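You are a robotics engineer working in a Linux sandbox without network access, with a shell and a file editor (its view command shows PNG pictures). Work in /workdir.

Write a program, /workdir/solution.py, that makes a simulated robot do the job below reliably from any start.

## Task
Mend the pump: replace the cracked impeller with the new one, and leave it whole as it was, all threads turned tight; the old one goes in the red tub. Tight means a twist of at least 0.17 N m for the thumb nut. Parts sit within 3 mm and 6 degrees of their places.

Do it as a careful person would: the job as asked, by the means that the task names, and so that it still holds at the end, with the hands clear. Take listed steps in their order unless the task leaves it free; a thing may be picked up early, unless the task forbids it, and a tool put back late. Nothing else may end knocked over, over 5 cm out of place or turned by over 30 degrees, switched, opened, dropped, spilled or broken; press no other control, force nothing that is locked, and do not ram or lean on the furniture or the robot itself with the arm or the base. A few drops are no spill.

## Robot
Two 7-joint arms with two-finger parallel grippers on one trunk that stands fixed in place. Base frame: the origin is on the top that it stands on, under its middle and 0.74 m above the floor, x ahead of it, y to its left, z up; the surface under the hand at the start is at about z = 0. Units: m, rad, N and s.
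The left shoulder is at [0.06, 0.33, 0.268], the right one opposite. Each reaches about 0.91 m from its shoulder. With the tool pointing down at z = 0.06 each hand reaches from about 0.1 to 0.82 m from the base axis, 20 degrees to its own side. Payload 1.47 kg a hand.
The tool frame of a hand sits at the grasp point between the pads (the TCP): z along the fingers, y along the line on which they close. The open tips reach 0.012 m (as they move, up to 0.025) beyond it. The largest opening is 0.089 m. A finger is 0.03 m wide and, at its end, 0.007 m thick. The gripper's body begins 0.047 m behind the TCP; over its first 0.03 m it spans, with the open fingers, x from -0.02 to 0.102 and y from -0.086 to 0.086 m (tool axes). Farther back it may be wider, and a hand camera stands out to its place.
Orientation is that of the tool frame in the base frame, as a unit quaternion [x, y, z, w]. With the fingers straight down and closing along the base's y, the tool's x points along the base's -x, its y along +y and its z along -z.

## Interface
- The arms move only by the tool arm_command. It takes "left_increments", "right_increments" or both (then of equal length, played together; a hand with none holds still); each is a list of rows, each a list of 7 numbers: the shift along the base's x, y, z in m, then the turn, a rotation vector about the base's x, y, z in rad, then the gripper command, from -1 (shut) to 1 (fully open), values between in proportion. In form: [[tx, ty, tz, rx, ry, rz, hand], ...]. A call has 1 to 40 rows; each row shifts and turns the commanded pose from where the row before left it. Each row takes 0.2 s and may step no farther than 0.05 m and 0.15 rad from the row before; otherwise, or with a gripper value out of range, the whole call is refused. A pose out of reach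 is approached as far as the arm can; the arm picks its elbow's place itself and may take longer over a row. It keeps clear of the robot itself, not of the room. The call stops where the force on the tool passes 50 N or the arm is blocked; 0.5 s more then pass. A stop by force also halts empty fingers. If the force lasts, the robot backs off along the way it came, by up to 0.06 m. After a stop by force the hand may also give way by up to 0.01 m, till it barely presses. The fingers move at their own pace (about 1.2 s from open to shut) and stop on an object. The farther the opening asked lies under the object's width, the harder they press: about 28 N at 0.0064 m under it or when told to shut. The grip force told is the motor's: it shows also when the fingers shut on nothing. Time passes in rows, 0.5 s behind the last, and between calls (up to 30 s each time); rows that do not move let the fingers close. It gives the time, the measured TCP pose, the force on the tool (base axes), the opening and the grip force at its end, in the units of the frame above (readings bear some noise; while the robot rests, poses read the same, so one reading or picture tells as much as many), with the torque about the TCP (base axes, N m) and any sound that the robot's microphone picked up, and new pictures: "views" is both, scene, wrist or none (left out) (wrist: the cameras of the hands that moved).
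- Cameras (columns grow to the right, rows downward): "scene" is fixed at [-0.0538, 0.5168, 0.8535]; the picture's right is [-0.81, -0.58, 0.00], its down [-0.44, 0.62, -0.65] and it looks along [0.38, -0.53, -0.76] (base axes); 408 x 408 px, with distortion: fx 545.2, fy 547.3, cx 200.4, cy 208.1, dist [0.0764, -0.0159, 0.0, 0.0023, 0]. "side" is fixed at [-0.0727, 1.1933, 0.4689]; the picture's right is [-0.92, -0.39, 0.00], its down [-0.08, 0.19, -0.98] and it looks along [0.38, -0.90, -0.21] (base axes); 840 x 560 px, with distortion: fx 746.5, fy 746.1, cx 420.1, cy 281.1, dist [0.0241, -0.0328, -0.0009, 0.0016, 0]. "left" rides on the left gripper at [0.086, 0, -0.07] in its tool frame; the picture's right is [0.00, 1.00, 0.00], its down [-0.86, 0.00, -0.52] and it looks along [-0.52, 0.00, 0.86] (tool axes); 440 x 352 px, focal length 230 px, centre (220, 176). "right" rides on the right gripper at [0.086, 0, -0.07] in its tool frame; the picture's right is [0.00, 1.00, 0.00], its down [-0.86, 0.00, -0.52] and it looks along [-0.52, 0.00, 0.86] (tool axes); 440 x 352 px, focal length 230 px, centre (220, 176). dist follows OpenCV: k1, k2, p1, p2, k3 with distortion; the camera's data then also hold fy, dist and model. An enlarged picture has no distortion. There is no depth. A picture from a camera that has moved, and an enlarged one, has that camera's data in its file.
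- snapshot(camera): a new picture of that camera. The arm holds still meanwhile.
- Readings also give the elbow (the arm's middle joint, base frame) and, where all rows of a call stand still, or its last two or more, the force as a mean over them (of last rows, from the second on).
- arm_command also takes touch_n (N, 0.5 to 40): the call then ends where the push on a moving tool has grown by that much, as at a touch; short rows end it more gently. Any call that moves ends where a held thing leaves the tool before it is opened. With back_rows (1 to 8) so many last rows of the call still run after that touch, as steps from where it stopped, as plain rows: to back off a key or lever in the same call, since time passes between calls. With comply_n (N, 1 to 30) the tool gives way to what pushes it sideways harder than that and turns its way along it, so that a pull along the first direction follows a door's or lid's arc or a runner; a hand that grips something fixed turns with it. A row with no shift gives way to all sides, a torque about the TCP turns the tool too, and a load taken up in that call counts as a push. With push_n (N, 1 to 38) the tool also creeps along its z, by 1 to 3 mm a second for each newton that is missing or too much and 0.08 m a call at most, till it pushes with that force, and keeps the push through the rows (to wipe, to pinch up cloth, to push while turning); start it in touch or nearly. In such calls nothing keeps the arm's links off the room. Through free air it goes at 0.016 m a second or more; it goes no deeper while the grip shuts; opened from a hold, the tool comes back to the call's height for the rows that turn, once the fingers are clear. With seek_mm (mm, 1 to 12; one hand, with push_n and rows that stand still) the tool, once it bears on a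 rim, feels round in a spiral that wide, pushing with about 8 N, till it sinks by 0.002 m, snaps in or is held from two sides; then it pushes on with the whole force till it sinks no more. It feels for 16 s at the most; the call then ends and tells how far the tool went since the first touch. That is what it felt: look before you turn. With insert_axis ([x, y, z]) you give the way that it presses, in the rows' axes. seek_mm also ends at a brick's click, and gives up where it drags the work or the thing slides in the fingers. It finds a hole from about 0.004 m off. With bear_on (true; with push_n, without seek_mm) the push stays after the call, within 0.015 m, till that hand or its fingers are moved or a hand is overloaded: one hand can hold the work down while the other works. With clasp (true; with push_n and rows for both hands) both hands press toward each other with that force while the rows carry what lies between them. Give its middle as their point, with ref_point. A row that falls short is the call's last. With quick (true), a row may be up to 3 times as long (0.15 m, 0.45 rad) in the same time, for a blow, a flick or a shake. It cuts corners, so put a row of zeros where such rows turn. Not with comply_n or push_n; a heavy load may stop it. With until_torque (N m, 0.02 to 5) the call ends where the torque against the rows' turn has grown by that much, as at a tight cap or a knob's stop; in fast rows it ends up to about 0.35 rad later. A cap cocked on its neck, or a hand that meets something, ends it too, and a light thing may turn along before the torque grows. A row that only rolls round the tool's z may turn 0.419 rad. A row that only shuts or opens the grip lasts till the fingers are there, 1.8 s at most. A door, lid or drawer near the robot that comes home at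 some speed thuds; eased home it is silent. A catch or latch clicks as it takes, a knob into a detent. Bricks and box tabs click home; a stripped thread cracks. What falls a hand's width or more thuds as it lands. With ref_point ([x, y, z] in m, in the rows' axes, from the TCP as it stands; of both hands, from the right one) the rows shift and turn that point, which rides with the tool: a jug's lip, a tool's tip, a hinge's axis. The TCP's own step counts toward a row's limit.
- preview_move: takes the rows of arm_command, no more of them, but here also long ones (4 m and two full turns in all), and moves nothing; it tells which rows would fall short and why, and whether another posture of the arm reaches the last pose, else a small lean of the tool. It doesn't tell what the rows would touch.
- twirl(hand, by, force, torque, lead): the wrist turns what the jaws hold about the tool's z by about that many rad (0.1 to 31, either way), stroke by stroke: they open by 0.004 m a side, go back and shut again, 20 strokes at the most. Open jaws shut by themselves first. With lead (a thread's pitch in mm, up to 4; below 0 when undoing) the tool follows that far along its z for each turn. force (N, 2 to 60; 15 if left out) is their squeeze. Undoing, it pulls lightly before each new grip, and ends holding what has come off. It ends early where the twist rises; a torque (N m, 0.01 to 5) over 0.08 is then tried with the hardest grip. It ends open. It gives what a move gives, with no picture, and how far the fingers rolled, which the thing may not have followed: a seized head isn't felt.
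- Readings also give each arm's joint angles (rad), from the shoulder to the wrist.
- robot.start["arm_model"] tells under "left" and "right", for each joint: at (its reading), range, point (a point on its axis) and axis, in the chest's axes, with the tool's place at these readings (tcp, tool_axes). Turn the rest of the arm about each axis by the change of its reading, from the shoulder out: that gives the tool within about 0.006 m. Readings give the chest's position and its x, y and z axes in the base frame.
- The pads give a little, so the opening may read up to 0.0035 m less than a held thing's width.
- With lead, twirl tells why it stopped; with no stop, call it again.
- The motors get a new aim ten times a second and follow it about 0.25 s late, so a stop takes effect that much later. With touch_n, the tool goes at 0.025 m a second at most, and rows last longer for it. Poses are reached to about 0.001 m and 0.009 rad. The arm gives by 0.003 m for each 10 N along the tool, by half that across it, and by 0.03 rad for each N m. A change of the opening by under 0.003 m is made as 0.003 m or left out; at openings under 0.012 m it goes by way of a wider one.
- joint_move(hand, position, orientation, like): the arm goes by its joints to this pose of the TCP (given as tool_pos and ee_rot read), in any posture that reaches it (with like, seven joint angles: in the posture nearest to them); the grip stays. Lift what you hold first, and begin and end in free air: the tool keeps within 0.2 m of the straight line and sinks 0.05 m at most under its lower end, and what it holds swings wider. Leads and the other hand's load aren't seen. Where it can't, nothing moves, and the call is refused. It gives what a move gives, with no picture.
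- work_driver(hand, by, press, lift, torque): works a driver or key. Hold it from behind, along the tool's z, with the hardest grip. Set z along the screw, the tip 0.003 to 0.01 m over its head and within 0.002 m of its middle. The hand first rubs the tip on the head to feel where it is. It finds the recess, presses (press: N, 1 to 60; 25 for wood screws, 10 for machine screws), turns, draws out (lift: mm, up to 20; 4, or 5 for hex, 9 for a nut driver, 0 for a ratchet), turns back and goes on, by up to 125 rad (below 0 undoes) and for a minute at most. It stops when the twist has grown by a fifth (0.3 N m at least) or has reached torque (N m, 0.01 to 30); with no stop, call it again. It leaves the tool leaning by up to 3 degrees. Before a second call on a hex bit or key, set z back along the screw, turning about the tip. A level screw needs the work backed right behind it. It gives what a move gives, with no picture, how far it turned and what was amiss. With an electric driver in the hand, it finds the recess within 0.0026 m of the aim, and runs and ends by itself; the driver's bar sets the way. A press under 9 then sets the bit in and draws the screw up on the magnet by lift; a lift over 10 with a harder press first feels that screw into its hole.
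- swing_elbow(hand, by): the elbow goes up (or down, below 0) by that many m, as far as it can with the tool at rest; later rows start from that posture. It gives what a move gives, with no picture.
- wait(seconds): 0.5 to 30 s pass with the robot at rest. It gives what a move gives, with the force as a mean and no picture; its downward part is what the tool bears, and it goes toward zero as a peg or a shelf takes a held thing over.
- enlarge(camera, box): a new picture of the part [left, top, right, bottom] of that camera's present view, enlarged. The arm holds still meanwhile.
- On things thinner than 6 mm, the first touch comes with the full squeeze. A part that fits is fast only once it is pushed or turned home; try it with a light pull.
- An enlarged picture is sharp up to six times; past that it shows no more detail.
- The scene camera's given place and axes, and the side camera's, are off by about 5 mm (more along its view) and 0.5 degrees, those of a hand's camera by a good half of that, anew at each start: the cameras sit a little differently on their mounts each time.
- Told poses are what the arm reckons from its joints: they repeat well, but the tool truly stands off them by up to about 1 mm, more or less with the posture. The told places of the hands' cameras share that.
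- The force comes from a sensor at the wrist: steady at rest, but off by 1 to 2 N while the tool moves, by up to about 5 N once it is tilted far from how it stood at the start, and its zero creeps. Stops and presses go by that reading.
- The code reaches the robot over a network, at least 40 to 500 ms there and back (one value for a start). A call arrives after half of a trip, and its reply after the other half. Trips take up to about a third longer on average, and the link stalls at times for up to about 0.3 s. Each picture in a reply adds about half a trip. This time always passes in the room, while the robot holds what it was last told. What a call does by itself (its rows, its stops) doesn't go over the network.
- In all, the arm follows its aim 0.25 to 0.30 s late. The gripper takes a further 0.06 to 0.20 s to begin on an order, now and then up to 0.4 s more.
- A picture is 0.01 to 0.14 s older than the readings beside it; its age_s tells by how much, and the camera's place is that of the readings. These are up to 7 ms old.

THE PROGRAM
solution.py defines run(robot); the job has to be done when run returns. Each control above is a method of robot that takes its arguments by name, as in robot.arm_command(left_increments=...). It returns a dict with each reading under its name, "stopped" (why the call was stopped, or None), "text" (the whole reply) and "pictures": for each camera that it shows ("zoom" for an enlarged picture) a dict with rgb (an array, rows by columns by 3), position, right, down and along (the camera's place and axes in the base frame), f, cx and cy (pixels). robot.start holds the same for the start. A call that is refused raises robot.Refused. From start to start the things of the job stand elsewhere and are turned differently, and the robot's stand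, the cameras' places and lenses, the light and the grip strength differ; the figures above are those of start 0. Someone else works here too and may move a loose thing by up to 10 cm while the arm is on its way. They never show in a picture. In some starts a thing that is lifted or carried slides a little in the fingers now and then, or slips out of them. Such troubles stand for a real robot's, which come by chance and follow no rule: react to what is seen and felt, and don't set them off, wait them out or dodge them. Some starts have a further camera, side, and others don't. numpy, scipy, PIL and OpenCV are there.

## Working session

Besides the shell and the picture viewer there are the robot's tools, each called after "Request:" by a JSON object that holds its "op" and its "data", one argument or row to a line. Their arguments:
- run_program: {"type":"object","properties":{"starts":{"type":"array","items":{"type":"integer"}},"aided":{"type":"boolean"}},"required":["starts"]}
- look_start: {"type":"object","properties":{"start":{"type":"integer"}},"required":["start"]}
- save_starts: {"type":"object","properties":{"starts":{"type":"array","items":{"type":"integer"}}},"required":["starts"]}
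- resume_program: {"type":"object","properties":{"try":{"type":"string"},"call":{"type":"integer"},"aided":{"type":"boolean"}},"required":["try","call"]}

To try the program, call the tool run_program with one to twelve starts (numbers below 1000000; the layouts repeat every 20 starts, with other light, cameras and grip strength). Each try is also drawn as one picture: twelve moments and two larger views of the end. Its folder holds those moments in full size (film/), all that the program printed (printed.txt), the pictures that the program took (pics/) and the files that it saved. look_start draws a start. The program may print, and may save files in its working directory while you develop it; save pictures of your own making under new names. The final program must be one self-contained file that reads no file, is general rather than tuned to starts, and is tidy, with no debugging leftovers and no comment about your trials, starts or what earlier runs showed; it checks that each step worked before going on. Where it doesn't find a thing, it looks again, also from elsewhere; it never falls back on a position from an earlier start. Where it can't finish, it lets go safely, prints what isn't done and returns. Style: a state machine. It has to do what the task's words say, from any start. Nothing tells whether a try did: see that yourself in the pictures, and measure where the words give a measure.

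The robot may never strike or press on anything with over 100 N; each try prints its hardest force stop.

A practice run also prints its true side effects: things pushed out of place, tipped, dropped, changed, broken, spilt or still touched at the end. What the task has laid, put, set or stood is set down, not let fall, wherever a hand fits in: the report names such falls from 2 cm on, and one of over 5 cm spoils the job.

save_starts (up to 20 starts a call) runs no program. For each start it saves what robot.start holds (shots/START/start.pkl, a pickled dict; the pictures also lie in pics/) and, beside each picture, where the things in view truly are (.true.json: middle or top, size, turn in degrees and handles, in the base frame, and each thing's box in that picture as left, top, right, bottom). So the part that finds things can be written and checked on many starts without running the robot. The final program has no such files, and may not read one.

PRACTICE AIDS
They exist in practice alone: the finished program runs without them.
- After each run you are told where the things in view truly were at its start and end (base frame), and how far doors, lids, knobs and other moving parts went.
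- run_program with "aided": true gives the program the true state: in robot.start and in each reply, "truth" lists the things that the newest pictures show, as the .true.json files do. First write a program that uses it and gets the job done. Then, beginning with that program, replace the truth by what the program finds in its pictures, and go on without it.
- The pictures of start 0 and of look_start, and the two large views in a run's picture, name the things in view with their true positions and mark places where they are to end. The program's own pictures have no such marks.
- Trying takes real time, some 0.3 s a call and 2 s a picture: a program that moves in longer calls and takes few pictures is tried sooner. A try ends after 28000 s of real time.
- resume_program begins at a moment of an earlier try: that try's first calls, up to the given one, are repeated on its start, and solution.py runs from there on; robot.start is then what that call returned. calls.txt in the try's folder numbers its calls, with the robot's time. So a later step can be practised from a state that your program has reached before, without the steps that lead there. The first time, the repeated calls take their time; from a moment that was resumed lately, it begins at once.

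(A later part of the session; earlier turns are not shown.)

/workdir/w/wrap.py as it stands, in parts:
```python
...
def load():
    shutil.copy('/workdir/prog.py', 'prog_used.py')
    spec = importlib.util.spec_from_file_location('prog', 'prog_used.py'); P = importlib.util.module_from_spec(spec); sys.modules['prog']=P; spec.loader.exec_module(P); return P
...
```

```bash
cd /workdir && sed -n 420,800p prog.py
```

```text
    def leaflet_posts(self):
        if not len(self.leaflet_foot):
            return []
        slope, offset = np.polyfit(self.leaflet_foot[:, 1], self.leaflet_foot[:, 0], 1)
        along, back = unit(np.array([slope, 1.0])), unit(np.array([1.0, -slope]))
        seen = (self.leaflet_foot[:, :2] - [offset, 0]) @ along
        unseen = max(LEAFLET_WIDTH - np.ptp(seen), 0.01)
        return [(*([offset, 0] + run * along + (0.45 * z + 0.01) * back), 0.016, z + 0.015)
                for run in np.arange(seen.min() - unseen, seen.max() + unseen, 0.02)
                for z in np.arange(0.0, 0.27, 0.028)]

    def pump_posts(self):
        if self.pump is None:
            return []
        x, y, _ = self.pump
        return ([(x, y, 0.10, 0.008), (x, y, 0.078, 0.087), (x, y, 0.036, 0.105), (x, y, 0.021, 0.14)]
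                + [(*nut[:2], 0.013, NUT.seat) for nut in pump_features(*self.pump)[:3]])

    def tub_posts(self):
        if self.tub is None:
            return []
        middle, turn = self.tub
        corners = np.array([(1, 1, 0), (-1, 1, 0), (-1, -1, 0), (1, -1, 0)]) * [*TUB_SIZE, 0] / 2
        corners = middle + spin(turn).apply(corners)
        return [(x, y, 0.006, TUB_RIM) for a, b in zip(corners, np.roll(corners, 1, axis=0))
                for x, y, _ in np.linspace(a, b, 12)]

    def in_tub(self, point, margin):
        middle, turn = self.tub
        return bool(np.all(np.abs(spin(-turn).apply(point - middle)[:2]) < np.array(TUB_SIZE) / 2 - margin))

    def posts(self, parts=(), pump=True):
        posts = self.robot_posts + self.leaflet_posts() + self.tub_posts() + self.spoilt_spots
        posts += [(*part.place[:2], part.kind.radius, part.place[2]) for part in parts]
        return np.array(posts + (self.pump_posts() if pump else []))

    def room(self, posts):
        """For each cell, how far the table is bare and free around it."""
        bare = cv2.morphologyEx(self.bare.astype(np.uint8), cv2.MORPH_CLOSE, np.ones((2, 2), np.uint8))
        for x, y, radius, _ in posts:
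            bare[apart(self.cells, (x, y)) < radius] = 0
        return cv2.distanceTransform(np.pad(bare, 1), cv2.DIST_L2, 5)[1:-1, 1:-1] * self.CELL


# ------------------------------------------------------------------------ arm

class Arm:
    """One arm. Its aim is the commanded (x, y, z, yaw, lean)."""

    def __init__(self, robot, side):
        self.robot, self.side = robot, side
        self.reply = robot.start
        self.shoulder = (np.array(robot.start['arm_model'][side]['point'][0])
                         + robot.start['chest position'])[:2]
        self.aim = np.r_[self.tcp, 0.0, 0.0]
        self.opening = FULL_OPENING
        self.load = None
        self.mount = np.zeros(6)
        self.lens = dict(robot.start['pictures'][side])
        self.lens['position'] = self.to_tool(self.lens['position'])
        for axis in ('right', 'down', 'along'):
            self.lens[axis] = self.rotation.inv().apply(np.array(self.lens[axis]))

    def reading(self, name):
        return np.array(self.reply[f'{self.side}_{name}'])

    @property
    def tcp(self):
        return self.reading('tool_pos')

    @property
    def rotation(self):
        return Rotation.from_quat(self.reading('ee_rot'))

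    @property
    def yaw(self):
        x, y, _ = self.rotation.apply([0, 1, 0])
        return self.aim[3] + wrap(np.arctan2(-x, y) - self.aim[3])

    def to_tool(self, point):
        return self.rotation.inv().apply(point - self.tcp)

    def from_tool(self, point):
        return self.tcp + self.rotation.apply(point)

    def yaw_range(self, point, margin=0.0):
        """The least and the greatest yaw that the wrist allows with the hand over this point."""
        def bearing(p):
            return np.arctan2(p[1] - self.shoulder[1], p[0] - self.shoulder[0])

        sense = -np.sign(self.shoulder[1])
        middle = self.yaw + sense * self.reading('joint angles')[6] + bearing(point) - bearing(self.tcp)
        return middle - WRIST_LIMIT + margin, middle + WRIST_LIMIT - margin

    def take_posture(self, point, joints):
        self.reply = self.robot.joint_move(hand=self.side, position=list(point),
                                           orientation=attitude(0.0).as_quat().tolist(), like=joints)
        self.aim = np.r_[point, 0.0, 0.0]
        if np.linalg.norm(self.tcp - point) > 0.02:
            raise Trouble(f'the {self.side} arm did not reach its posture')

    def move(self, point=None, yaw=None, lean=None, opening=None, step=0.04, roll=0.41, rest=0, **guard):
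        """Set the fingers, go straight to a pose and rest some rows; True if the guard ended it."""
        start, goal = self.aim.copy(), self.aim.copy()
        for index, value in ((slice(3), point), (3, yaw), (4, lean)):
            if value is not None:
                goal[index] = value
        way = goal - start
        rolling = np.abs(way[[0, 1, 2, 4]]).max() < 5e-5 and goal[4] == 0
        count = int(np.ceil(max(np.linalg.norm(way[:3]) / step,
                                np.hypot(*way[3:]) / (roll if rolling else 0.14)) - 1e-3))
        poses = [np.r_[pose[:3].round(4), pose[3:].round(3)] for pose in np.linspace(start, goal, count + 1)]
        rows = [[*(b - a)[:3], *(attitude(*b[3:]) * attitude(*a[3:]).inv()).as_rotvec()]
                for a, b in itertools.pairwise(poses)] + [[0.0] * 6] * rest
        if opening is not None and opening != self.opening:
            self.opening = opening
            rows.insert(0, [0.0] * 6)
        stopped = self.play(rows, guard)
        self.aim = poses[-1]
        if stopped:
            weights = np.array([1, 1, 1, 0.01, 0]) * way
            got = np.r_[self.tcp, self.yaw_near(start[3], goal[3]), 0] - start
            self.aim = start + way * np.clip(got @ weights / max(way @ weights, 1e-12), 0, 1)
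        if self.load and self.reading('opening') < self.load.kind.width - 6 * MM:
            raise Trouble(f'the {self.load.name} is not in the hand')
        if stopped and (not guard or 'left the tool' in stopped):
            raise Trouble(f'the arm was stopped: {stopped}')
        if np.linalg.norm(self.tcp - self.aim[:3]) > 0.012:
            self.aim[:4] = np.r_[self.tcp, self.yaw]
            raise Trouble('the arm fell short of its aim')
        return bool(stopped)

    def yaw_near(self, first, last):
        middle = (first + last) / 2
        return middle + wrap(self.yaw - middle)

    def play(self, rows, guard):
        grip = min(2 * self.opening / FULL_OPENING - 1, 1.0)
        for first in range(0, len(rows), 40):
            chunk = [[round(float(value), 5) for value in (*row, grip)] for row in rows[first:first + 40]]
            self.reply = self.robot.arm_command(**{f'{self.side}_increments': chunk}, **guard)
            if self.reply['stopped']:
                return self.reply['stopped']
        return None

    def move_to_height(self, z, **options):
        return self.move(at_height(self.aim, z), **options)

    def feel_down(self, z, force=4, step=2 * MM):
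        """Go down to this height at most; True at a touch."""
        return self.move_to_height(z, step=step, touch_n=force)

    def settle(self, point, yaw=None, tolerance=0.4 * MM):
        """Go to a pose, and correct the aim until the hand is read to be there."""
        self.move(point, yaw)
        yaw = self.aim[3]
        for _ in range(4):
            if abs(self.yaw - yaw) > 0.012:
                self.aim[3] = self.yaw
            elif apart(self.tcp, point) < tolerance and abs(self.tcp[2] - point[2]) < 1 * MM:
                return
            self.aim[:3] += 0.7 * (self.tcp - point)
            self.move(point, yaw)

    def snapshot(self):
        return View(self.robot.snapshot(camera=self.side)['pictures'][self.side], self.mount)

    def close_up(self, point, half):
        """An enlarged picture that reaches `half` to each side of the point."""
        lens = dict(self.lens, position=self.from_tool(self.lens['position']))
        lens.update({axis: self.rotation.apply(lens[axis]) for axis in ('right', 'down', 'along')})
        whole = View(lens, self.mount)
        size = np.array(whole.rgb.shape[1::-1])
        span = size * np.clip(2 * half / whole.pixel_size(point) / size[1], 1 / 6, 1)
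        corner = np.clip(whole.pixels(point) - span / 2, 0, size - span)
        box = [int(round(edge)) for edge in (*corner, *(corner + span))]
        return View(self.robot.enlarge(camera=self.side, box=box)['pictures']['zoom'], self.mount)


# -------------------------------------------------------------- state machine

class State(enum.Enum):
    SURVEY = enum.auto()
    MEASURE_PUMP = enum.auto()
    CHOOSE = enum.auto()
    UNSCREW = enum.auto()
    LIFT_OUT = enum.auto()
    SET_ASIDE = enum.auto()
    DISCARD = enum.auto()
    PICK_UP = enum.auto()
    FIT = enum.auto()
    SCREW_ON = enum.auto()
    FINAL_CHECK = enum.auto()
    RECOVER = enum.auto()
    DONE = enum.auto()


class Job:
    """Each state has a method of its name, which returns the next state."""

    def __init__(self, robot):
        self.robot = robot
        self.arm, self.other = Arm(robot, 'right'), Arm(robot, 'left')
        self.bench = Bench([self.arm.shoulder, self.other.shoulder])
        self.nuts = [Part(f'thumb nut {n}', NUT, 'brass', Where.SEATED) for n in (1, 2, 3)]
        self.cover = Part('cover', COVER, 'blue', Where.SEATED)
        self.plate = Part('inlet plate', PLATE, 'pale', Where.SEATED)
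        self.old = Part('cracked impeller', IMPELLER, 'brown', Where.SEATED)
        self.new = Part('new impeller', IMPELLER, 'pale', Where.ASIDE)
        self.parts = self.nuts + [self.cover, self.plate, self.old, self.new]
        self.part = None
        self.table = None
        self.measured = False

    def run(self):
        state, troubles = State.SURVEY, 0
        while state is not State.DONE:
            try:
                state = getattr(self, state.name.lower())()
            except (Trouble, self.robot.Refused) as trouble:
                print(f'{state.name}: {trouble}')
                troubles += 1
                state = State.RECOVER
                if troubles > TROUBLES_ALLOWED:
                    return self.give_up('too many steps went wrong')
            except Hopeless as reason:
                return self.give_up(reason)
        print('The pump is mended and the cracked impeller is in the tub.')

    # ---- states

    def survey(self):
        """Stand the left arm aside and find the pump, the tub, the new impeller and free room."""
        self.other.take_posture((0.30, 0.50, SURVEY_HEIGHT), [0.9, -1.0, -0.7, 1.9, -0.6, 2.0, -2.9])
        self.arm.take_posture((0.30, 0.0, SURVEY_HEIGHT), [0.9, -0.1, 0.0, 1.6, 0.0, 1.6, -2.2])
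        views = []
        for x, y, yaw in SURVEY_POSES:
            views.append(self.look_from(np.array([x, y, SURVEY_HEIGHT]), yaw))
            if self.table is None:
                self.table = views[0].table_colour()
            if len(views) <= 2:
                self.bench.note_table(views[-1], self.table)
            if self.bench.pump is None:
                self.bench.pump = find_pump(views[-1], self.table)
            if len(views) < 2 or self.bench.pump is None:
                continue
            for view in views:
                self.note_tub(view)
                for place in self.candidates(view, self.new)[:1]:
                    self.new.place = place
            if self.bench.tub is not None and self.new.place is not None:
                return State.MEASURE_PUMP
        raise Hopeless('the pump, the tub or the new impeller was not found')

    def measure_pump(self):
        """Look at the nuts and the spout from all round: that places the pump and the camera."""
        arm, pump = self.arm, self.bench.pump
        middle = at_height(pump, NUT.seat)
        self.travel(at_height(pump, 0.24), self.best_yaw(at_height(pump, 0.185), FULL_OPENING, 0.0))
        least, most = self.roll_range(at_height(pump, 0.185), FULL_OPENING)
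        views = []
        for yaw, z in zip(np.linspace(most, max(least, most - 0.75 * TURN), 4), (0.24, 0.185, 0.185, 0.21)):
            arm.move(yaw=yaw)
            arm.move_to_height(z)
            views.append(arm.close_up(middle, 0.065))
        for search in (12 * MM, 3 * MM):
            sightings = []
            for view, (index, guess) in itertools.product(views, enumerate(pump_features(*pump))):
                place, score = view.fit_top(NUT if index < 3 else COVER, guess, search)
                if score > GOOD_FIT:
                    sightings.append((view, index, view.pixels(place)))
            if len(sightings) < 9:
                raise Trouble('the pump is not where it seemed to be')
            mount, pump, misfit = fit_mount(sightings, arm.mount, pump)
        if misfit > 0.6 * MM:
            raise Trouble('the views of the pump do not agree')
        arm.mount, self.bench.pump, self.measured = mount, pump, True
        for part, seat in zip(self.nuts + [self.cover], pump_features(*pump)):
            part.place, part.seat = seat, seat
        for part in (self.plate, self.old, self.new):
            part.seat = at_height(pump, part.kind.seat)
        self.plate.place, self.old.place = self.plate.seat, self.old.seat
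        self.cover.turn = self.cover.seat_turn = pump[2]
        return State.CHOOSE

    def choose(self):
        """Decide from the places of the parts what comes next."""
        if not self.measured:
            return State.SURVEY
        if self.arm.load:
            self.part = self.arm.load
            if self.part is self.old:
                return State.DISCARD
            return State.FIT if self.part is self.next_to_fit() else State.SET_ASIDE
        for self.part in self.parts:
            if self.part.where is Where.ASTRAY:
                return State.PICK_UP
        if self.old.where is not Where.IN_TUB:
            for self.part in self.nuts + [self.cover, self.plate, self.old]:
                if self.part.where is Where.SEATED:
                    return State.UNSCREW if self.part.kind is NUT else State.LIFT_OUT
            return State.PICK_UP
        for self.part in self.nuts:
            if self.part.where is Where.SEATED and not self.part.tight:
                return State.SCREW_ON
        self.part = self.next_to_fit()
        return State.PICK_UP if self.part else State.FINAL_CHECK

    def unscrew(self):
        """Turn a nut off in strokes, until a light pull finds it free."""
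        arm, nut = self.arm, self.part
        self.reach_round_seated(nut)
        least, most = self.roll_range(arm.tcp, NUT.opening)
        nut.tight = False
        turned = 0.0
        while turned < 12 * TURN:
            arm.move(yaw=least, opening=NUT.opening)
            arm.settle(nut.place + NUT.tcp_above * UP, tolerance=0.6 * MM)
            slack = self.weigh()
            arm.move(yaw=most, opening=0.0)
            self.check_grip(nut)
            turned += most - least
            rise = min(PITCH * turned / TURN, NUT_LOOSE_RISE)
            nut.place = nut.seat + rise * UP
            if turned > 5.5 * TURN:
                z = arm.aim[2]
                arm.move_to_height(z + 4 * MM, rest=2)
                if slack - arm.reading('mean force')[2] < 3.0:
                    self.take_hold(nut, arm.to_tool(at_height(nut.seat, arm.tcp[2] - NUT.tcp_above)))
                    return self.draw_off(nut)
                arm.move_to_height(z)
        raise Trouble(f'the {nut.name} does not come off')

    def lift_out(self):
        """Take the cover, the inlet plate or an impeller off the pump."""
        part = self.part
        self.reach_round_seated(part)
        if part is self.old:
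            self.new.seat, self.new.seat_turn, self.new.seat_yaw = part.seat, part.turn, part.seat_yaw
        self.grasp(part)
        return self.draw_off(part)

    def set_aside(self):
        """Stand the held part on a free piece of the table."""
        part = self.part
        spot, yaw = self.free_spot(part)
        self.travel(at_height(spot, TRAVEL_HEIGHT), yaw)
        if not self.lower_onto(part, 0.0):
            self.bench.spoilt_spots.append((spot[0], spot[1], part.kind.radius + 0.02, 0.05))
            raise Trouble(f'something is in the way under the {part.name}')
        self.let_go(part, Where.ASIDE)
        return State.CHOOSE

    def discard(self):
        """Stand the cracked impeller in the tub."""
        self.find_tub()
        spot = at_height(self.bench.tub[0], TUB_FLOOR + IMPELLER.height + IMPELLER.tcp_above)
        self.travel(at_height(spot, TRAVEL_HEIGHT), self.best_yaw(spot, IMPELLER.opening, self.arm.yaw))
        if not self.lower_onto(self.old, TUB_FLOOR):
            raise Trouble('the cracked impeller met something above the floor of the tub')
        self.let_go(self.old, Where.IN_TUB)
        self.check_tub()
        return State.CHOOSE

    def pick_up(self):
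        """Find a loose part, wherever it is by now, and take it."""
        arm, part = self.arm, self.part
        self.search(part)
        self.reach_round(part)
        self.grasp(part)
        arm.move_to_height(arm.aim[2] + HOVER)
        return State.CHOOSE

    def fit(self):
        """Put the held part on its stud, its shaft or its seat."""
        arm, part, kind = self.arm, self.part, self.part.kind
        yaw = self.fitting_yaw(part)
        self.travel(at_height(part.seat, TRAVEL_HEIGHT), yaw)
        waiting = kind.entry + kind.tcp_above + 7 * MM
        arm.move_to_height(waiting)
```

```bash
cd /workdir && sed -n 800,1171p prog.py; cat w/wrap.py; cat dev.py
```

```text
        arm.move_to_height(waiting)
        home = part.seat[2] + (NUT_LOOSE_RISE if kind is NUT else 0.0)
        nudges = [np.zeros(3)] + [r * heading(a) for r in (0.7 * MM, 1.4 * MM)
                                  for a in (0, np.pi, np.pi / 2, -np.pi / 2)]
        for nudge in nudges:
            if not self.measure_in_hand(part):
                print(f'The {part.name} has shifted in the fingers; taking it anew.')
                return State.SET_ASIDE
            if part is self.cover:
                yaw = arm.yaw + wrap(part.seat_turn - part.turn, kind.period)
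            arm.settle(at_height(part.seat + nudge - attitude(yaw).apply(part.in_hand), waiting), yaw)
            touched = arm.feel_down(home + kind.tcp_above - 4 * MM, force=5)
            if touched and arm.tcp[2] - kind.tcp_above < home + 2 * MM:
                break
            arm.move_to_height(waiting, step=0.01)
        else:
            print(f'The {part.name} does not go on; taking it anew.')
            return State.SET_ASIDE
        arm.load = None
        arm.move(opening=kind.opening)
        part.where, part.place = Where.SEATED, at_height(part.seat, home)
        if kind is not NUT:
            self.check_seated(part)
            arm.move_to_height(TRAVEL_HEIGHT)
        return State.CHOOSE

    def screw_on(self):
        """Run a nut down its stud in strokes, and tighten it."""
        arm, nut = self.arm, self.part
        if np.linalg.norm(arm.tcp - nut.place) > 0.02:
            self.reach_round(nut, self.seat_yaw(nut), search=3 * MM)
        least, most = self.roll_range(arm.tcp, NUT.opening)
        turned = 0.0
        while True:
            if turned > 12 * TURN:
                nut.where = Where.ASTRAY
                raise Trouble(f'the {nut.name} does not take on its thread')
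            arm.move(yaw=most, opening=NUT.opening)
            arm.settle(nut.place + NUT.tcp_above * UP, tolerance=0.6 * MM)
            arm.move_to_height(arm.aim[2] - 1 * MM, opening=0.0)
            self.check_grip(nut)
            near_home = nut.place[2] - nut.seat[2] < 2.5 * PITCH
            snug = arm.move(yaw=least, roll=0.22 if near_home else 0.41, until_torque=SNUG_TORQUE)
            turned += most - arm.aim[3]
            nut.place = at_height(nut.seat, max(nut.place[2] - PITCH * (most - arm.aim[3]) / TURN, nut.seat[2]))
            if snug:
                break
        self.tighten(nut)
        return State.CHOOSE

    def final_check(self):
        """Try each nut once more, look into the tub and stand clear."""
        for nut in self.nuts:
            self.reach_round(nut, nut.seat_yaw, search=3 * MM)
            self.tighten(nut)
        self.check_tub()
        self.stand_clear()
        return State.DONE

    def recover(self):
        """After a trouble: see what the hand holds, and get it into free air."""
        arm, part = self.arm, self.arm.load
        if part and arm.reading('opening') < part.kind.width - 6 * MM:
            part.where, part.place = Where.ASTRAY, at_height(arm.tcp, part.kind.height)
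            arm.load = None
        elif not part and arm.opening == 0.0:
            arm.move(opening=min(float(arm.reading('opening')) + 0.01, FULL_OPENING))
        arm.move_to_height(max(arm.aim[2], TRAVEL_HEIGHT), step=0.02)
        return State.CHOOSE

    def give_up(self, reason):
        """Set down what is held, stand clear and tell what is left undone."""
        steps = [self.recover, self.stand_clear]
        if self.arm.load:
            self.part = self.arm.load
            steps[1:1] = [self.set_aside, self.recover]
        for step in steps:
            try:
                step()
            except (Trouble, Hopeless, self.robot.Refused) as trouble:
                print(f'While letting go: {trouble}')
        print(f'Not finished: {reason}.')
        for part in self.parts:
            if part.where is not (Where.IN_TUB if part is self.old else Where.SEATED):
                print(f'Not done: the {part.name} is {part.where.value}.')
            elif part.kind is NUT and self.measured and not part.tight:
                print(f'Not done: the {part.name} is not known to be tight.')

    # ---- planning

    def next_to_fit(self):
        if self.old.where is not Where.IN_TUB:
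            return None
        order = [self.new, self.plate, self.cover] + self.nuts
        return next((part for part in order if part.where is not Where.SEATED), None)

    def posts(self, but=None, pump=True):
        loose = [part for part in self.parts
                 if part is not but and part.where is Where.ASIDE and part.place is not None]
        return self.bench.posts(loose, pump)

    def best_yaw(self, tcp, opening, wish, period=None, but=None, pump=True):
        """A yaw for the hand at this place: with room round it, and else near the wished one."""
        posts = self.posts(but, pump)
        least, most = self.arm.yaw_range(tcp, margin=0.35)
        yaws = wish + np.arange(-48, 49) * TURN / 24
        yaws = yaws[(least < yaws) & (yaws < most)]
        room = np.array([hand_gap(posts, tcp, yaw, opening) for yaw in yaws])
        cost = np.abs(wrap(yaws - wish)) + (3 * np.abs(wrap(yaws - wish, period)) if period else 0)
        return yaws[(np.minimum(room, 0.02) - 0.002 * cost).argmax()]

    def seat_yaw(self, part):
        """A yaw for working at a part's seat, with the fingers clear of spout and studs."""
        tcp = part.seat + part.kind.tcp_above * UP
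        return self.best_yaw(tcp, part.kind.opening, self.bench.pump[2], pump=False)

    def fitting_yaw(self, part):
        """The yaw that brings the held part to the pump turned as its seat asks."""
        tcp, kind = part.seat + part.kind.tcp_above * UP, part.kind
        if not kind.period:
            return self.best_yaw(tcp, kind.opening, part.seat_yaw, pump=False)
        posts = self.posts(pump=False)
        least, most = self.arm.yaw_range(tcp, margin=0.15)
        exact = self.arm.yaw + part.seat_turn - part.turn
        yaws = [yaw for yaw in exact + np.arange(-8, 9) * kind.period if least < yaw < most]
        wish = exact if part is self.cover else part.seat_yaw
        return max(yaws, key=lambda yaw: min(hand_gap(posts, tcp, yaw, kind.opening), 0.01)
                   - 0.001 * abs(wrap(yaw - wish)))

    def roll_range(self, tcp, opening):
        """The yaws between which the hand can roll here, from where it stands."""
        posts = self.posts(pump=False)
        ends = []
        for limit in self.arm.yaw_range(tcp):
            end = self.arm.yaw
            for yaw in np.linspace(self.arm.yaw, limit, 40):
                if hand_gap(posts, tcp, yaw, opening) < 0.015:
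                    break
                end = yaw
            ends.append(end)
        if ends[1] - ends[0] < 0.8:
            raise Trouble('there is no room to turn the hand')
        return ends

    def free_spot(self, part):
        """A bare spot near the pump for a part, and the hand's yaw there."""
        cells, posts = self.bench.cells, self.posts()
        room = self.bench.room(posts) - part.kind.radius
        reach = apart(cells, self.arm.shoulder)
        way = apart(cells, self.bench.pump)
        fits = (room > 0.025) & (0.26 < reach) & (reach < 0.62) & (way > 0.16) & (cells[..., 0] > 0.13)
        cost = way - 4 * np.minimum(room, 0.055)
        for spot in cells[fits][cost[fits].argsort()][::7]:
            tcp = at_height(spot, part.kind.height + part.kind.tcp_above)
            yaw = self.best_yaw(tcp, part.kind.opening, self.arm.yaw)
            if hand_gap(posts, tcp, yaw, part.kind.opening) > 0.018:
                return spot, yaw
        raise Hopeless(f'there is no room on the table for the {part.name}')

    # ---- moving

    def travel(self, tcp, yaw, opening=None):
        """Go up, across and down to a pose."""
        arm, posts = self.arm, self.posts()
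        path = np.linspace(arm.aim[:4], np.r_[tcp, yaw], 15)
        z = max(TRAVEL_HEIGHT, min(arm.aim[2], tcp[2]))
        while z < 0.33 and min(hand_gap(posts, at_height(p, z), p[3], FULL_OPENING) for p in path[1:-1]) < 0.015:
            z += 0.03
        if arm.aim[2] < z:
            arm.move_to_height(z)
        arm.move(at_height(tcp, max(z, tcp[2])), yaw, opening=opening)
        arm.move(tcp)

    def stand_clear(self):
        spot = np.array([0.30, -0.15, 0.36])
        self.travel(spot, self.best_yaw(spot, FULL_OPENING, 0.0))

    def reach_round(self, part, yaw=None, search=12 * MM):
        """Bring the open fingers down round an upright part, measuring it on the way."""
        arm, kind = self.arm, part.kind
        grip_height = kind.tcp_above * UP
        if yaw is not None:
            self.travel(part.place + grip_height + HOVER * UP, yaw, kind.opening)
            if not self.measure(part, search):
                raise Trouble(f'the {part.name} is not seen where it should be')
        arm.settle(part.place + grip_height + HOVER * UP, tolerance=0.6 * MM)
        if arm.feel_down(part.place[2] + kind.tcp_above, step=5 * MM):
            raise Trouble(f'a finger met something at the {part.name}')
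        if not self.measure(part, 3 * MM, turn=False):
            raise Trouble(f'the {part.name} is not between the fingers')
        arm.settle(part.place + grip_height)

    def reach_round_seated(self, part):
        """Reach round a part in the pump, and keep what is measured there as its seat."""
        whole = np.array_equal(part.place, part.seat)
        self.reach_round(part, self.seat_yaw(part), search=4 * MM)
        if whole:
            part.seat, part.seat_turn, part.seat_yaw = part.place, part.turn, self.arm.yaw

    def grasp(self, part):
        self.arm.move(opening=0.0, rest=1)
        self.check_grip(part)
        self.take_hold(part, self.arm.to_tool(part.place) * [1, 0, 1])

    def check_grip(self, part):
        if abs(self.arm.reading('opening') - part.kind.width) > 4 * MM:
            raise Trouble(f'the fingers did not close on the {part.name}')

    def take_hold(self, part, in_hand):
        self.arm.load, part.where, part.in_hand = part, Where.HELD, in_hand
        self.grip_turn = part.turn - self.arm.yaw

    def draw_off(self, part):
        """Draw the held part straight up off the pump."""
        kind = part.kind
        self.arm.move_to_height(kind.entry + kind.tcp_above + 6 * MM, step=4 * MM)
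        self.arm.move_to_height(TRAVEL_HEIGHT)
        return State.CHOOSE

    def lower_onto(self, part, floor):
        """Lower the held part until it stands; False if it does so at another height than the floor's."""
        standing = floor + part.kind.height + part.kind.tcp_above
        self.arm.move_to_height(standing + 0.055)
        if not self.arm.feel_down(standing + 0.012, step=5 * MM):
            self.arm.feel_down(standing - 0.012, force=3)
        return self.arm.tcp[2] - standing < 0.014

    def let_go(self, part, where):
        arm = self.arm
        floor = TUB_FLOOR if where is Where.IN_TUB else 0.0
        part.place = at_height(arm.from_tool(part.in_hand), floor + part.kind.height)
        part.turn = arm.yaw + self.grip_turn
        arm.load, part.where = None, where
        arm.move_to_height(arm.aim[2] + HOVER, opening=part.kind.opening, step=0.015)

    def weigh(self):
        """The upward force read with the hand at rest."""
        return self.arm.reading('force')[2]

    def tighten(self, nut):
        """Turn a nut that is run down on, in small steps, until it bears the full twist."""
        arm = self.arm
        nut.tight = False
        least, most = self.roll_range(arm.tcp, NUT.opening)
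        arm.move(yaw=np.clip(nut.seat_yaw, min(least + 1.6, most), most), opening=NUT.opening)
        arm.settle(nut.seat + NUT.tcp_above * UP)
        self.check_seated(nut)
        slack = arm.reading('wrist_torque')[2]
        arm.move(opening=0.0, rest=1)
        self.check_grip(nut)
        twists = [0.0]
        while twists[-1] < TIGHT_TORQUE and arm.aim[3] > least + 0.1:
            if len(twists) > 5 and twists[-1] > LEAST_TORQUE and twists[-1] < twists[-5] + 0.015:
                break
            arm.move(yaw=arm.aim[3] - (0.07 if twists[-1] < 0.12 else 0.03), rest=1)
            twists.append(arm.reading('wrist_torque')[2] - slack)
        arm.move_to_height(arm.aim[2] + HOVER, opening=NUT.opening, step=0.015)
        if max(twists) < LEAST_TORQUE:
            raise Trouble(f'the {nut.name} bore only {max(twists):.2f} N m')
        print(f'The {nut.name} is tight: {max(twists):.2f} N m.')
        nut.tight, nut.place = True, nut.seat

    # ---- looking

    def look_from(self, tcp, yaw):
        self.travel(tcp, self.best_yaw(tcp, FULL_OPENING, yaw), None if self.arm.load else FULL_OPENING)
        return self.arm.snapshot()

    def views_round(self, point):
        """Pictures from over a point, and then from all round the table."""
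        yield self.look_from(at_height(point, 0.25), self.best_yaw(at_height(point, 0.1), 0.05, self.arm.yaw))
        yield self.look_from(at_height(point, 0.33), self.arm.yaw + np.pi)
        for x, y, yaw in SURVEY_POSES:
            yield self.look_from(np.array([x, y, SURVEY_HEIGHT]), yaw)

    def in_sight(self, view, point, posts):
        return gaps(np.linspace(point, view.eye, 60)[:45], posts).min() > 0

    def note_tub(self, view):
        """Keep the tub's place if the picture shows all of it."""
        for middle, area, pixels in view.blobs(view.mask('red', self.table), TUB_RIM / 2)[:1]:
            rim = view.on_level(pixels, TUB_RIM * 0.65)[:, :2].astype(np.float32)
            (x, y), sides, degrees = cv2.minAreaRect(rim)
            whole = pixels.min() > 1 and np.all(pixels.max(axis=0) < np.array(view.rgb.shape[1::-1]) - 2)
            if whole and np.abs(np.sort(sides) - np.sort(TUB_SIZE) - 0.004).max() < 0.016:
                turn = np.radians(degrees + (90 if sides[0] < sides[1] else 0))
                self.bench.tub = np.array([x, y, 0.0]), turn
                return True
        return False

    def find_tub(self):
        """Look for the tub until it is seen from close above, and return that picture."""
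        for _ in range(3):
            view = next((view for view in self.views_round(self.bench.tub[0]) if self.note_tub(view)), None)
            if view is None:
                break
            if apart(self.arm.tcp, self.bench.tub[0]) < 0.04:
                return view
        raise Hopeless('the tub was not found')

    def check_tub(self):
        view = self.find_tub()
        brown = view.blobs(view.mask('brown', self.table), TUB_FLOOR + 0.01)
        if not any(area > 5e-4 and self.bench.in_tub(middle, 0.015) for middle, area, _ in brown):
            self.old.where = Where.ASTRAY
            raise Trouble('the cracked impeller is not seen in the tub')

    def candidates(self, view, part):
        """Places where the picture shows something like this loose part, the likeliest first."""
        kind, posts = part.kind, self.posts(but=part)
        footprint = np.pi * kind.profile[:, 0].max() ** 2
        places = [(at_height(middle, kind.height), area)
                  for middle, area, _ in view.blobs(view.mask(part.colour, self.table), 0.4 * kind.height)
                  if 0.25 < area / footprint < 3 and self.in_sight(view, middle, posts)
                  and 0.03 < middle[0] < 0.68 and abs(middle[1]) < 0.6 and apart(middle, view.eye) < 0.45]
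        if part.place is None:
            return [place for place, area in sorted(places, key=lambda found: abs(found[1] - footprint))]
        return sorted((place for place, _ in places), key=lambda place: apart(place, part.place))

    def search(self, part):
        """Find a loose part, and end with the hand over it, turned for the grasp."""
        kind = part.kind
        for view in self.views_round(part.place):
            self.note_tub(view)
            for place in self.candidates(view, part)[:2]:
                tcp = place + kind.tcp_above * UP
                wish = part.seat_yaw + part.turn - part.seat_turn if part is self.cover else self.arm.yaw
                self.travel(tcp + HOVER * UP, self.best_yaw(tcp, kind.opening, wish, but=part), kind.opening)
                known, part.place = part.place, place
                if self.measure(part, 12 * MM):
                    return
                part.place = known
        raise Hopeless(f'the {part.name} was not found')

    def measure(self, part, search, turn=True):
        """Measure an upright part from close by; False if it is not at its place."""
        kind = part.kind
        with_marks = turn and kind.marks is not None
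        view = self.arm.close_up(part.place - (0.015 * UP if with_marks else 0),
                                 search + (kind.radius if with_marks else kind.width / 2 + 6 * MM))
        place, score = view.fit_top(kind, part.place, search)
        if score < GOOD_FIT:
            return False
        part.place = place
        if with_marks:
            part.turn = view.fit_marks(kind, place, part.turn)[1]
        return True

    def measure_in_hand(self, part):
        """Measure where the held part is in the hand; False if it has shifted since the grasp."""
        arm, kind = self.arm, part.kind
        expected = arm.from_tool(part.in_hand)
        place, score = arm.close_up(expected, kind.width / 2 + 9 * MM).fit_top(kind, expected, 4 * MM)
        if score < GOOD_FIT or apart(place, expected) > 1.2 * MM:
            return False
        part.in_hand = arm.to_tool(place)
        if part is self.cover:
            view = arm.close_up(place - 0.03 * UP, 0.055)
            place, part.turn, score = view.fit_marks(kind, place, arm.yaw + self.grip_turn)
        return True

    def check_seated(self, part):
        """With the fingers open round a part: see that it sits as it did in the whole pump."""
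        part.place = part.seat
        if not self.measure(part, 5 * MM, turn=False) or apart(part.place, part.seat) > 1.8 * MM:
            part.where = Where.ASTRAY
            raise Trouble(f'the {part.name} does not sit in its place')
        part.place = part.seat


def run(robot):
    Job(robot).run()
"""Development harness: runs prog.py with a log of every call, state and fit."""
import sys, importlib.util, shutil, traceback, pickle, time
import numpy as np
np.set_printoptions(linewidth=200, suppress=True, precision=4)
def load():
    shutil.copy('/workdir/prog.py', 'prog_used.py')
    spec = importlib.util.spec_from_file_location('prog', 'prog_used.py'); P = importlib.util.module_from_spec(spec); sys.modules['prog']=P; spec.loader.exec_module(P); return P
class Spy:
    def __init__(s, robot, log): s._r = robot; s._log = log; s.start = robot.start; s.Refused = robot.Refused; s.n = 0; s.truth = []; s.clock = 0
    def __getattr__(s, name):
        def call(**kw):
            r = getattr(s._r, name)(**kw); s.n += 1
            if 'truth' in r and r.get('pictures'):
                s.truth = [t for t in r['truth'] if 'centre' in t]
            if 'right_tool_pos' in r:
                s.clock = r['clock']; h = 'left' if 'left_increments' in kw or kw.get('hand') == 'left' else 'right'
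                rows = kw.get(h + '_increments', [])
                known = ('clock', 'left_', 'right_', 'chest', 'left joints allow', 'right joints allow')
                extra = ' | '.join(l for l in r['text'].split('\n') if not l.startswith(known))
                extra = extra.replace("the commanded pose now lies on the row's line, as far along as the tool got", '').replace('the force on the tool changed by as much as was asked', 'touch')
                d = np.sum(rows, 0)[:6] if rows else np.zeros(6)
                from scipy.spatial.transform import Rotation as R
                y = R.from_quat(r[h + '_ee_rot']).apply([0, 1, 0])
                s._log(f"  #{s.n} {h[0]} t={r['clock']:.0f} n={len(rows)} d={np.round(d[:3]*1e3,1).tolist()},{d[5]:.2f} p={r[h+'_tool_pos']} yaw={np.arctan2(-y[0],y[1]):.3f} F={r[h+'_force']} Tz={r[h+'_wrist_torque'][2]} o={r[h+'_opening']} gf={r[h+'_gripper_force']} j3={r[h+'_joint angles'][2]} j7={r[h+'_joint angles'][6]} {extra}")
            else:
                s._log(f"  #{s.n} {name} {kw.get('box','')}")
                if s.truth: s._log('     T ' + '; '.join(f"{t['name']} {t['centre']} y{t['yaw']:.0f} t{t['tilt']}" for t in s.truth if t['name'] != 'leaflet'))
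            return r
        return call
def run(robot, patch=None):
    P = load(); f = open('log.txt', 'w', buffering=1)
    def log(*a): print(*a, file=f)
    spy = Spy(robot, log); said = []
    def say(*a):
        log('SAY', *a); t = ' '.join(map(str, a))
        if 'is tight' not in t: said.append(f'{spy.n}:{t[:90]}')
    P.print = say
    def trace(cls, name, show):
        fn = getattr(cls, name, None)
        if fn is None: return
        def w(self, *a, **k):
            r = fn(self, *a, **k); show(self, a, r); return r
        setattr(cls, name, w)
    kn = lambda k: next(n for n in ('NUT', 'COVER', 'PLATE', 'IMPELLER') if getattr(P, n) is k)
    trace(P.View, 'fit_top', lambda s, a, r: log(f'     fit {kn(a[0])} {r[0]} d={np.round((r[0]-a[1])[:2]*1e3,1)} s={r[1]:.2f}'))
    trace(P.View, 'fit_marks', lambda s, a, r: log(f'     marks {kn(a[0])} d={np.round((r[0]-a[1])[:2]*1e3,1)} turn={r[1]:.3f} was={a[2]:.3f} s={r[2]:.2f}'))
    trace(P.Job, 'measure_in_hand', lambda s, a, r: log(f'     inhand {a[0].name} {np.round(a[0].in_hand*1e3,2)} {r}'))
    trace(P.Job, 'measure_pump', lambda s, a, r: log('     MOUNT', s.arm.mount.tolist(), s.bench.pump))
    for st in P.State:
        fn = getattr(P.Job, st.name.lower(), None)
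        if fn and st.name != 'CHOOSE':
            def w(self, fn=fn, st=st):
                log(f'STATE {st.name} {self.part.name if self.part else ""} #{spy.n} t={spy.clock:.0f}'); return fn(self)
            setattr(P.Job, st.name.lower(), w)
    if patch: patch(P, spy, log)
    try: P.run(spy)
    except Exception: log(traceback.format_exc()); said.append(traceback.format_exc()[-400:])
    print(' / '.join(said)[-600:])
import numpy as np, time
from scipy.spatial.transform import Rotation as R
D=R.from_quat([0,1,0,0])
def down(yaw=0.0): return R.from_rotvec([0,0,yaw])*D
def G(w): return float(np.clip(2*w/0.089-1,-1,1))
SKIP=('chest','elbow','joint angles')
class H:
    def __init__(s,robot,hand,g=1):
        s.rb=robot; s.h=hand; s.r=robot.start; s.g=g; s.verbose=True; s.sync()
    def sync(s): s.cp=s.p; s.cq=s.q
    @property
    def p(s): return np.array(s.r[s.h+'_tool_pos'])
    @property
    def q(s): return R.from_quat(s.r[s.h+'_ee_rot'])
    def show(s,tag):
        r=s.r; o='right' if s.h=='left' else 'left'
        known=('clock',s.h+'_',o+'_','chest',s.h+' joints allow',o+' joints allow')
        extra=[l for l in r['text'].split('\n') if not l.startswith(known)]
        e=(s.q*D.inv()).as_rotvec()
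        print(f"[{tag}] t={r['clock']} p={r[s.h+'_tool_pos']} rot={np.round(e,3).tolist()} F={r[s.h+'_force']} T={r[s.h+'_wrist_torque']} o={r[s.h+'_opening']} gf={r[s.h+'_gripper_force']} j7={r[s.h+'_joint angles'][6]} st={str(r['stopped'])[:0]}",' | '.join(extra).replace('the commanded pose now lies on the row\'s line, as far along as the tool got','').replace('the force on the tool changed by as much as was asked','touch'))
    def rows(s,rows,tag='rows',**kw):
        s.r=s.rb.arm_command(**{s.h+'_increments':[[float(x) for x in r] for r in rows]},**kw)
        for r in rows: s.cp=s.cp+np.array(r[:3]); s.cq=R.from_rotvec(r[3:6])*s.cq
        if s.r['stopped'] or 'push_n' in kw or 'comply_n' in kw: s.sync()
        if s.verbose: s.show(tag)
        return s.r
    def by(s,d,w=(0,0,0),g=None,step=0.04,tag='by',**kw):
        if g is not None: s.g=g
        d=np.array(d,float); w=np.array(w,float)
        n=int(max(np.linalg.norm(d)/step,np.linalg.norm(w)/0.14))+1
        return s.rows([[*(d/n),*(w/n),s.g]]*n,tag=tag,**kw)
    def go(s,pos,rot=D,g=None,tag='go',**kw):
        return s.by(np.array(pos)-s.cp,(rot*s.cq.inv()).as_rotvec(),g,tag=tag,**kw)
    def grip(s,g,n=1):
        s.g=g; return s.rows([[0,0,0,0,0,0,g]]*n,tag='grip')
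    def call(s,name,**kw):
        t=time.time(); s.r=getattr(s.rb,name)(**kw); s.sync(); s.show(name+' %.0fs'%(time.time()-t)); return s.r
    def snap(s,cam=None): return s.rb.snapshot(camera=cam or s.h)
    def zoom(s,pt,half,cam=None):
        cam=cam or s.h
        if cam==s.h:
            M=s.q.as_matrix(); c=s.p+M@[0.086,0,-0.07]; ri=M@[0,1,0]; dn=M@[-0.856,0,-0.517]; al=M@[-0.517,0,0.856]; f,cx,cy=230,220,176; W,Hh=440,352
        else:
            pc=s.rb.snapshot(camera=cam)['pictures'][cam]
            c,ri,dn,al,f,cx,cy=[pc[k] for k in('position','right','down','along','f','cx','cy')]; Hh,W=pc['rgb'].shape[:2]
        v=np.array(pt)-c; z=v@al; u=cx+f*(v@ri)/z; w=cy+f*(v@dn)/z; hh=f*half/z
        box=[int(max(0,u-hh*1.25)),int(max(0,w-hh)),int(min(W,u+hh*1.25)),int(min(Hh,w+hh))]
        return s.rb.enlarge(camera=cam,box=box)
def truth(r,*names):
    for t in r.get('truth',[]):
        if 'centre' in t and (not names or any(n in t['name'] for n in names)): print('   ',t['name'],t['centre'],t['yaw'],t['tilt'],t['foot_top_z'])
def undo(L,x,y):
    L.verbose=False
    L.go([x,y,0.19],g=G(0.04),rot=L.cq)
    j7=L.r[L.h+'_joint angles'][6]
    L.by([0,0,0],[0,0,-2.85-j7])
    L.go([x,y,0.131],L.cq)
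    gs=G(0.021); go=G(0.033)
    for k in range(20):
        pull=k>=5
        L.rows([[0,0,0,0,0,0,gs]]+[[0,0,0,0,0,0.415,gs]]*14+([[0,0,0.003,0,0,0,gs]]+[[0,0,0,0,0,0,gs]]*2 if pull else []),tag='turn')
        L.show('turn%d'%k)
        if pull and L.r[L.h+'_mean force'][2]>-2: break
        L.rows(([[0,0,-0.003,0,0,0,gs]] if pull else [])+[[0,0,0,0,0,0,go],[0,0,0.00074,0,0,0,go]]+[[0,0,0,0,0,-0.415,go]]*14,tag='back')
    L.g=gs; L.verbose=True
    L.by([0,0,0.045])
    L.rows([[0,0,0,0,0,-0.415,gs]]*12)
def resumed(robot,g,hand='left'):
    L=H.__new__(H); L.rb=robot; L.h=hand; L.g=g; L.verbose=True
    L.r=robot.arm_command(**{hand+'_increments':[[0,0,0,0,0,0,g]]}); L.sync(); return L
def probe(L,x,y,z0,depth,offs,touch=4):
    L.verbose=False
    for dx,dy in offs:
        L.go([x+dx,y+dy,z0])
        p=L.p
        L.by([0,0,-depth],step=0.002,touch_n=touch); L.show('probe %.1f %.1f'%((p[0]-x)*1e3,(p[1]-y)*1e3))
        L.by([0,0,z0-L.p[2]],step=0.01)
    L.verbose=True
```

```bash
cd /workdir && ls runs && cat solution.py && ls runs/013_start11 runs/013_start11/film && grep -n "STATE\|SAY" runs/013_start11/log.txt | head -20 && python -c "
import json;d=json.load(open('start0/pics/000_scene.true.json')) if __import__('os').path.exists('start0/pics/000_scene.true.json') else None;print(d)" | head -c 600; ls start0/pics
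```

```text
002_start2
003_start2
004_start2
005_start2
006_start2
007_start2
008_start2
009_start2
010_start2
011_start0
011_start1
011_start10
011_start11
011_start2
011_start3
011_start4
011_start5
011_start6
011_start7
011_start8
011_start9
012_start1
012_start11
012_start13
012_start15
012_start4
012_start5
013_start1
013_start11
013_start2
014_start11
015_start11
016_start2
017_start11
import sys,pickle; sys.path.insert(0,'/workdir')
from dev import *
def run(robot):
    h=resumed(robot,-1,'right'); h.verbose=False
    z0=h.p[2]; out=[]
    def state():
        r=h.zoom(h.p+[0,0,-0.04],0.06); t={t['name']:t for t in r['truth'] if 'centre' in t}.get('inlet plate')
        return None if t is None else (t['centre'],t['yaw'],t['tilt'])
    rng=np.random.default_rng(0); c=h.cp.copy()
    for k in range(12):
        f=h.r['right_force']
        h.by([0,0,0.02],step=0.004); s=state()
        print(k,np.round((h.p-c)[:2]*1e3,1),f,s)
        h.by([0,0,-0.024],step=0.002,touch_n=4)
        if k>=3:
            h.grip(G(0.04)); h.go([*(c[:2]+rng.uniform(-0.0008,0.0008,2)),z0],h.cq); h.grip(-1,2)
        else: h.go([*h.cp[:2],z0],h.cq)
runs/013_start11:
__pycache__
calls.txt
film
film.png
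log.txt
pics
printed.txt
prog_used.py
solution.py

runs/013_start11/film:
00_0s.png
01_23s.png
02_45s.png
03_76s.png
04_110s.png
05_131s.png
06_168s.png
07_204s.png
08_257s.png
09_318s.png
10_375s.png
11_454s.png
1:STATE SURVEY  #0 t=0
13:STATE MEASURE_PUMP  #8 t=12
62:STATE UNSCREW thumb nut 1 #19 t=24
111:STATE SET_ASIDE thumb nut 1 #63 t=114
117:STATE UNSCREW thumb nut 2 #68 t=123
160:STATE SET_ASIDE thumb nut 2 #106 t=202
166:STATE UNSCREW thumb nut 3 #111 t=213
209:STATE SET_ASIDE thumb nut 3 #149 t=294
215:STATE LIFT_OUT cover #154 t=310
237:STATE SET_ASIDE cover #170 t=331
243:STATE LIFT_OUT inlet plate #175 t=340
250:SAY LIFT_OUT: the inlet plate is not seen where it should be
251:STATE RECOVER inlet plate #179 t=345
253:STATE LIFT_OUT inlet plate #180 t=347
259:SAY LIFT_OUT: the inlet plate is not seen where it should be
260:STATE RECOVER inlet plate #183 t=349
262:STATE LIFT_OUT inlet plate #184 t=350
268:SAY LIFT_OUT: the inlet plate is not seen where it should be
269:STATE RECOVER inlet plate #187 t=352
271:STATE LIFT_OUT inlet plate #188 t=353
None
000_left.json
000_left.png
000_right.json
000_right.png
000_scene.json
000_scene.png
000_side.json
000_side.png
```

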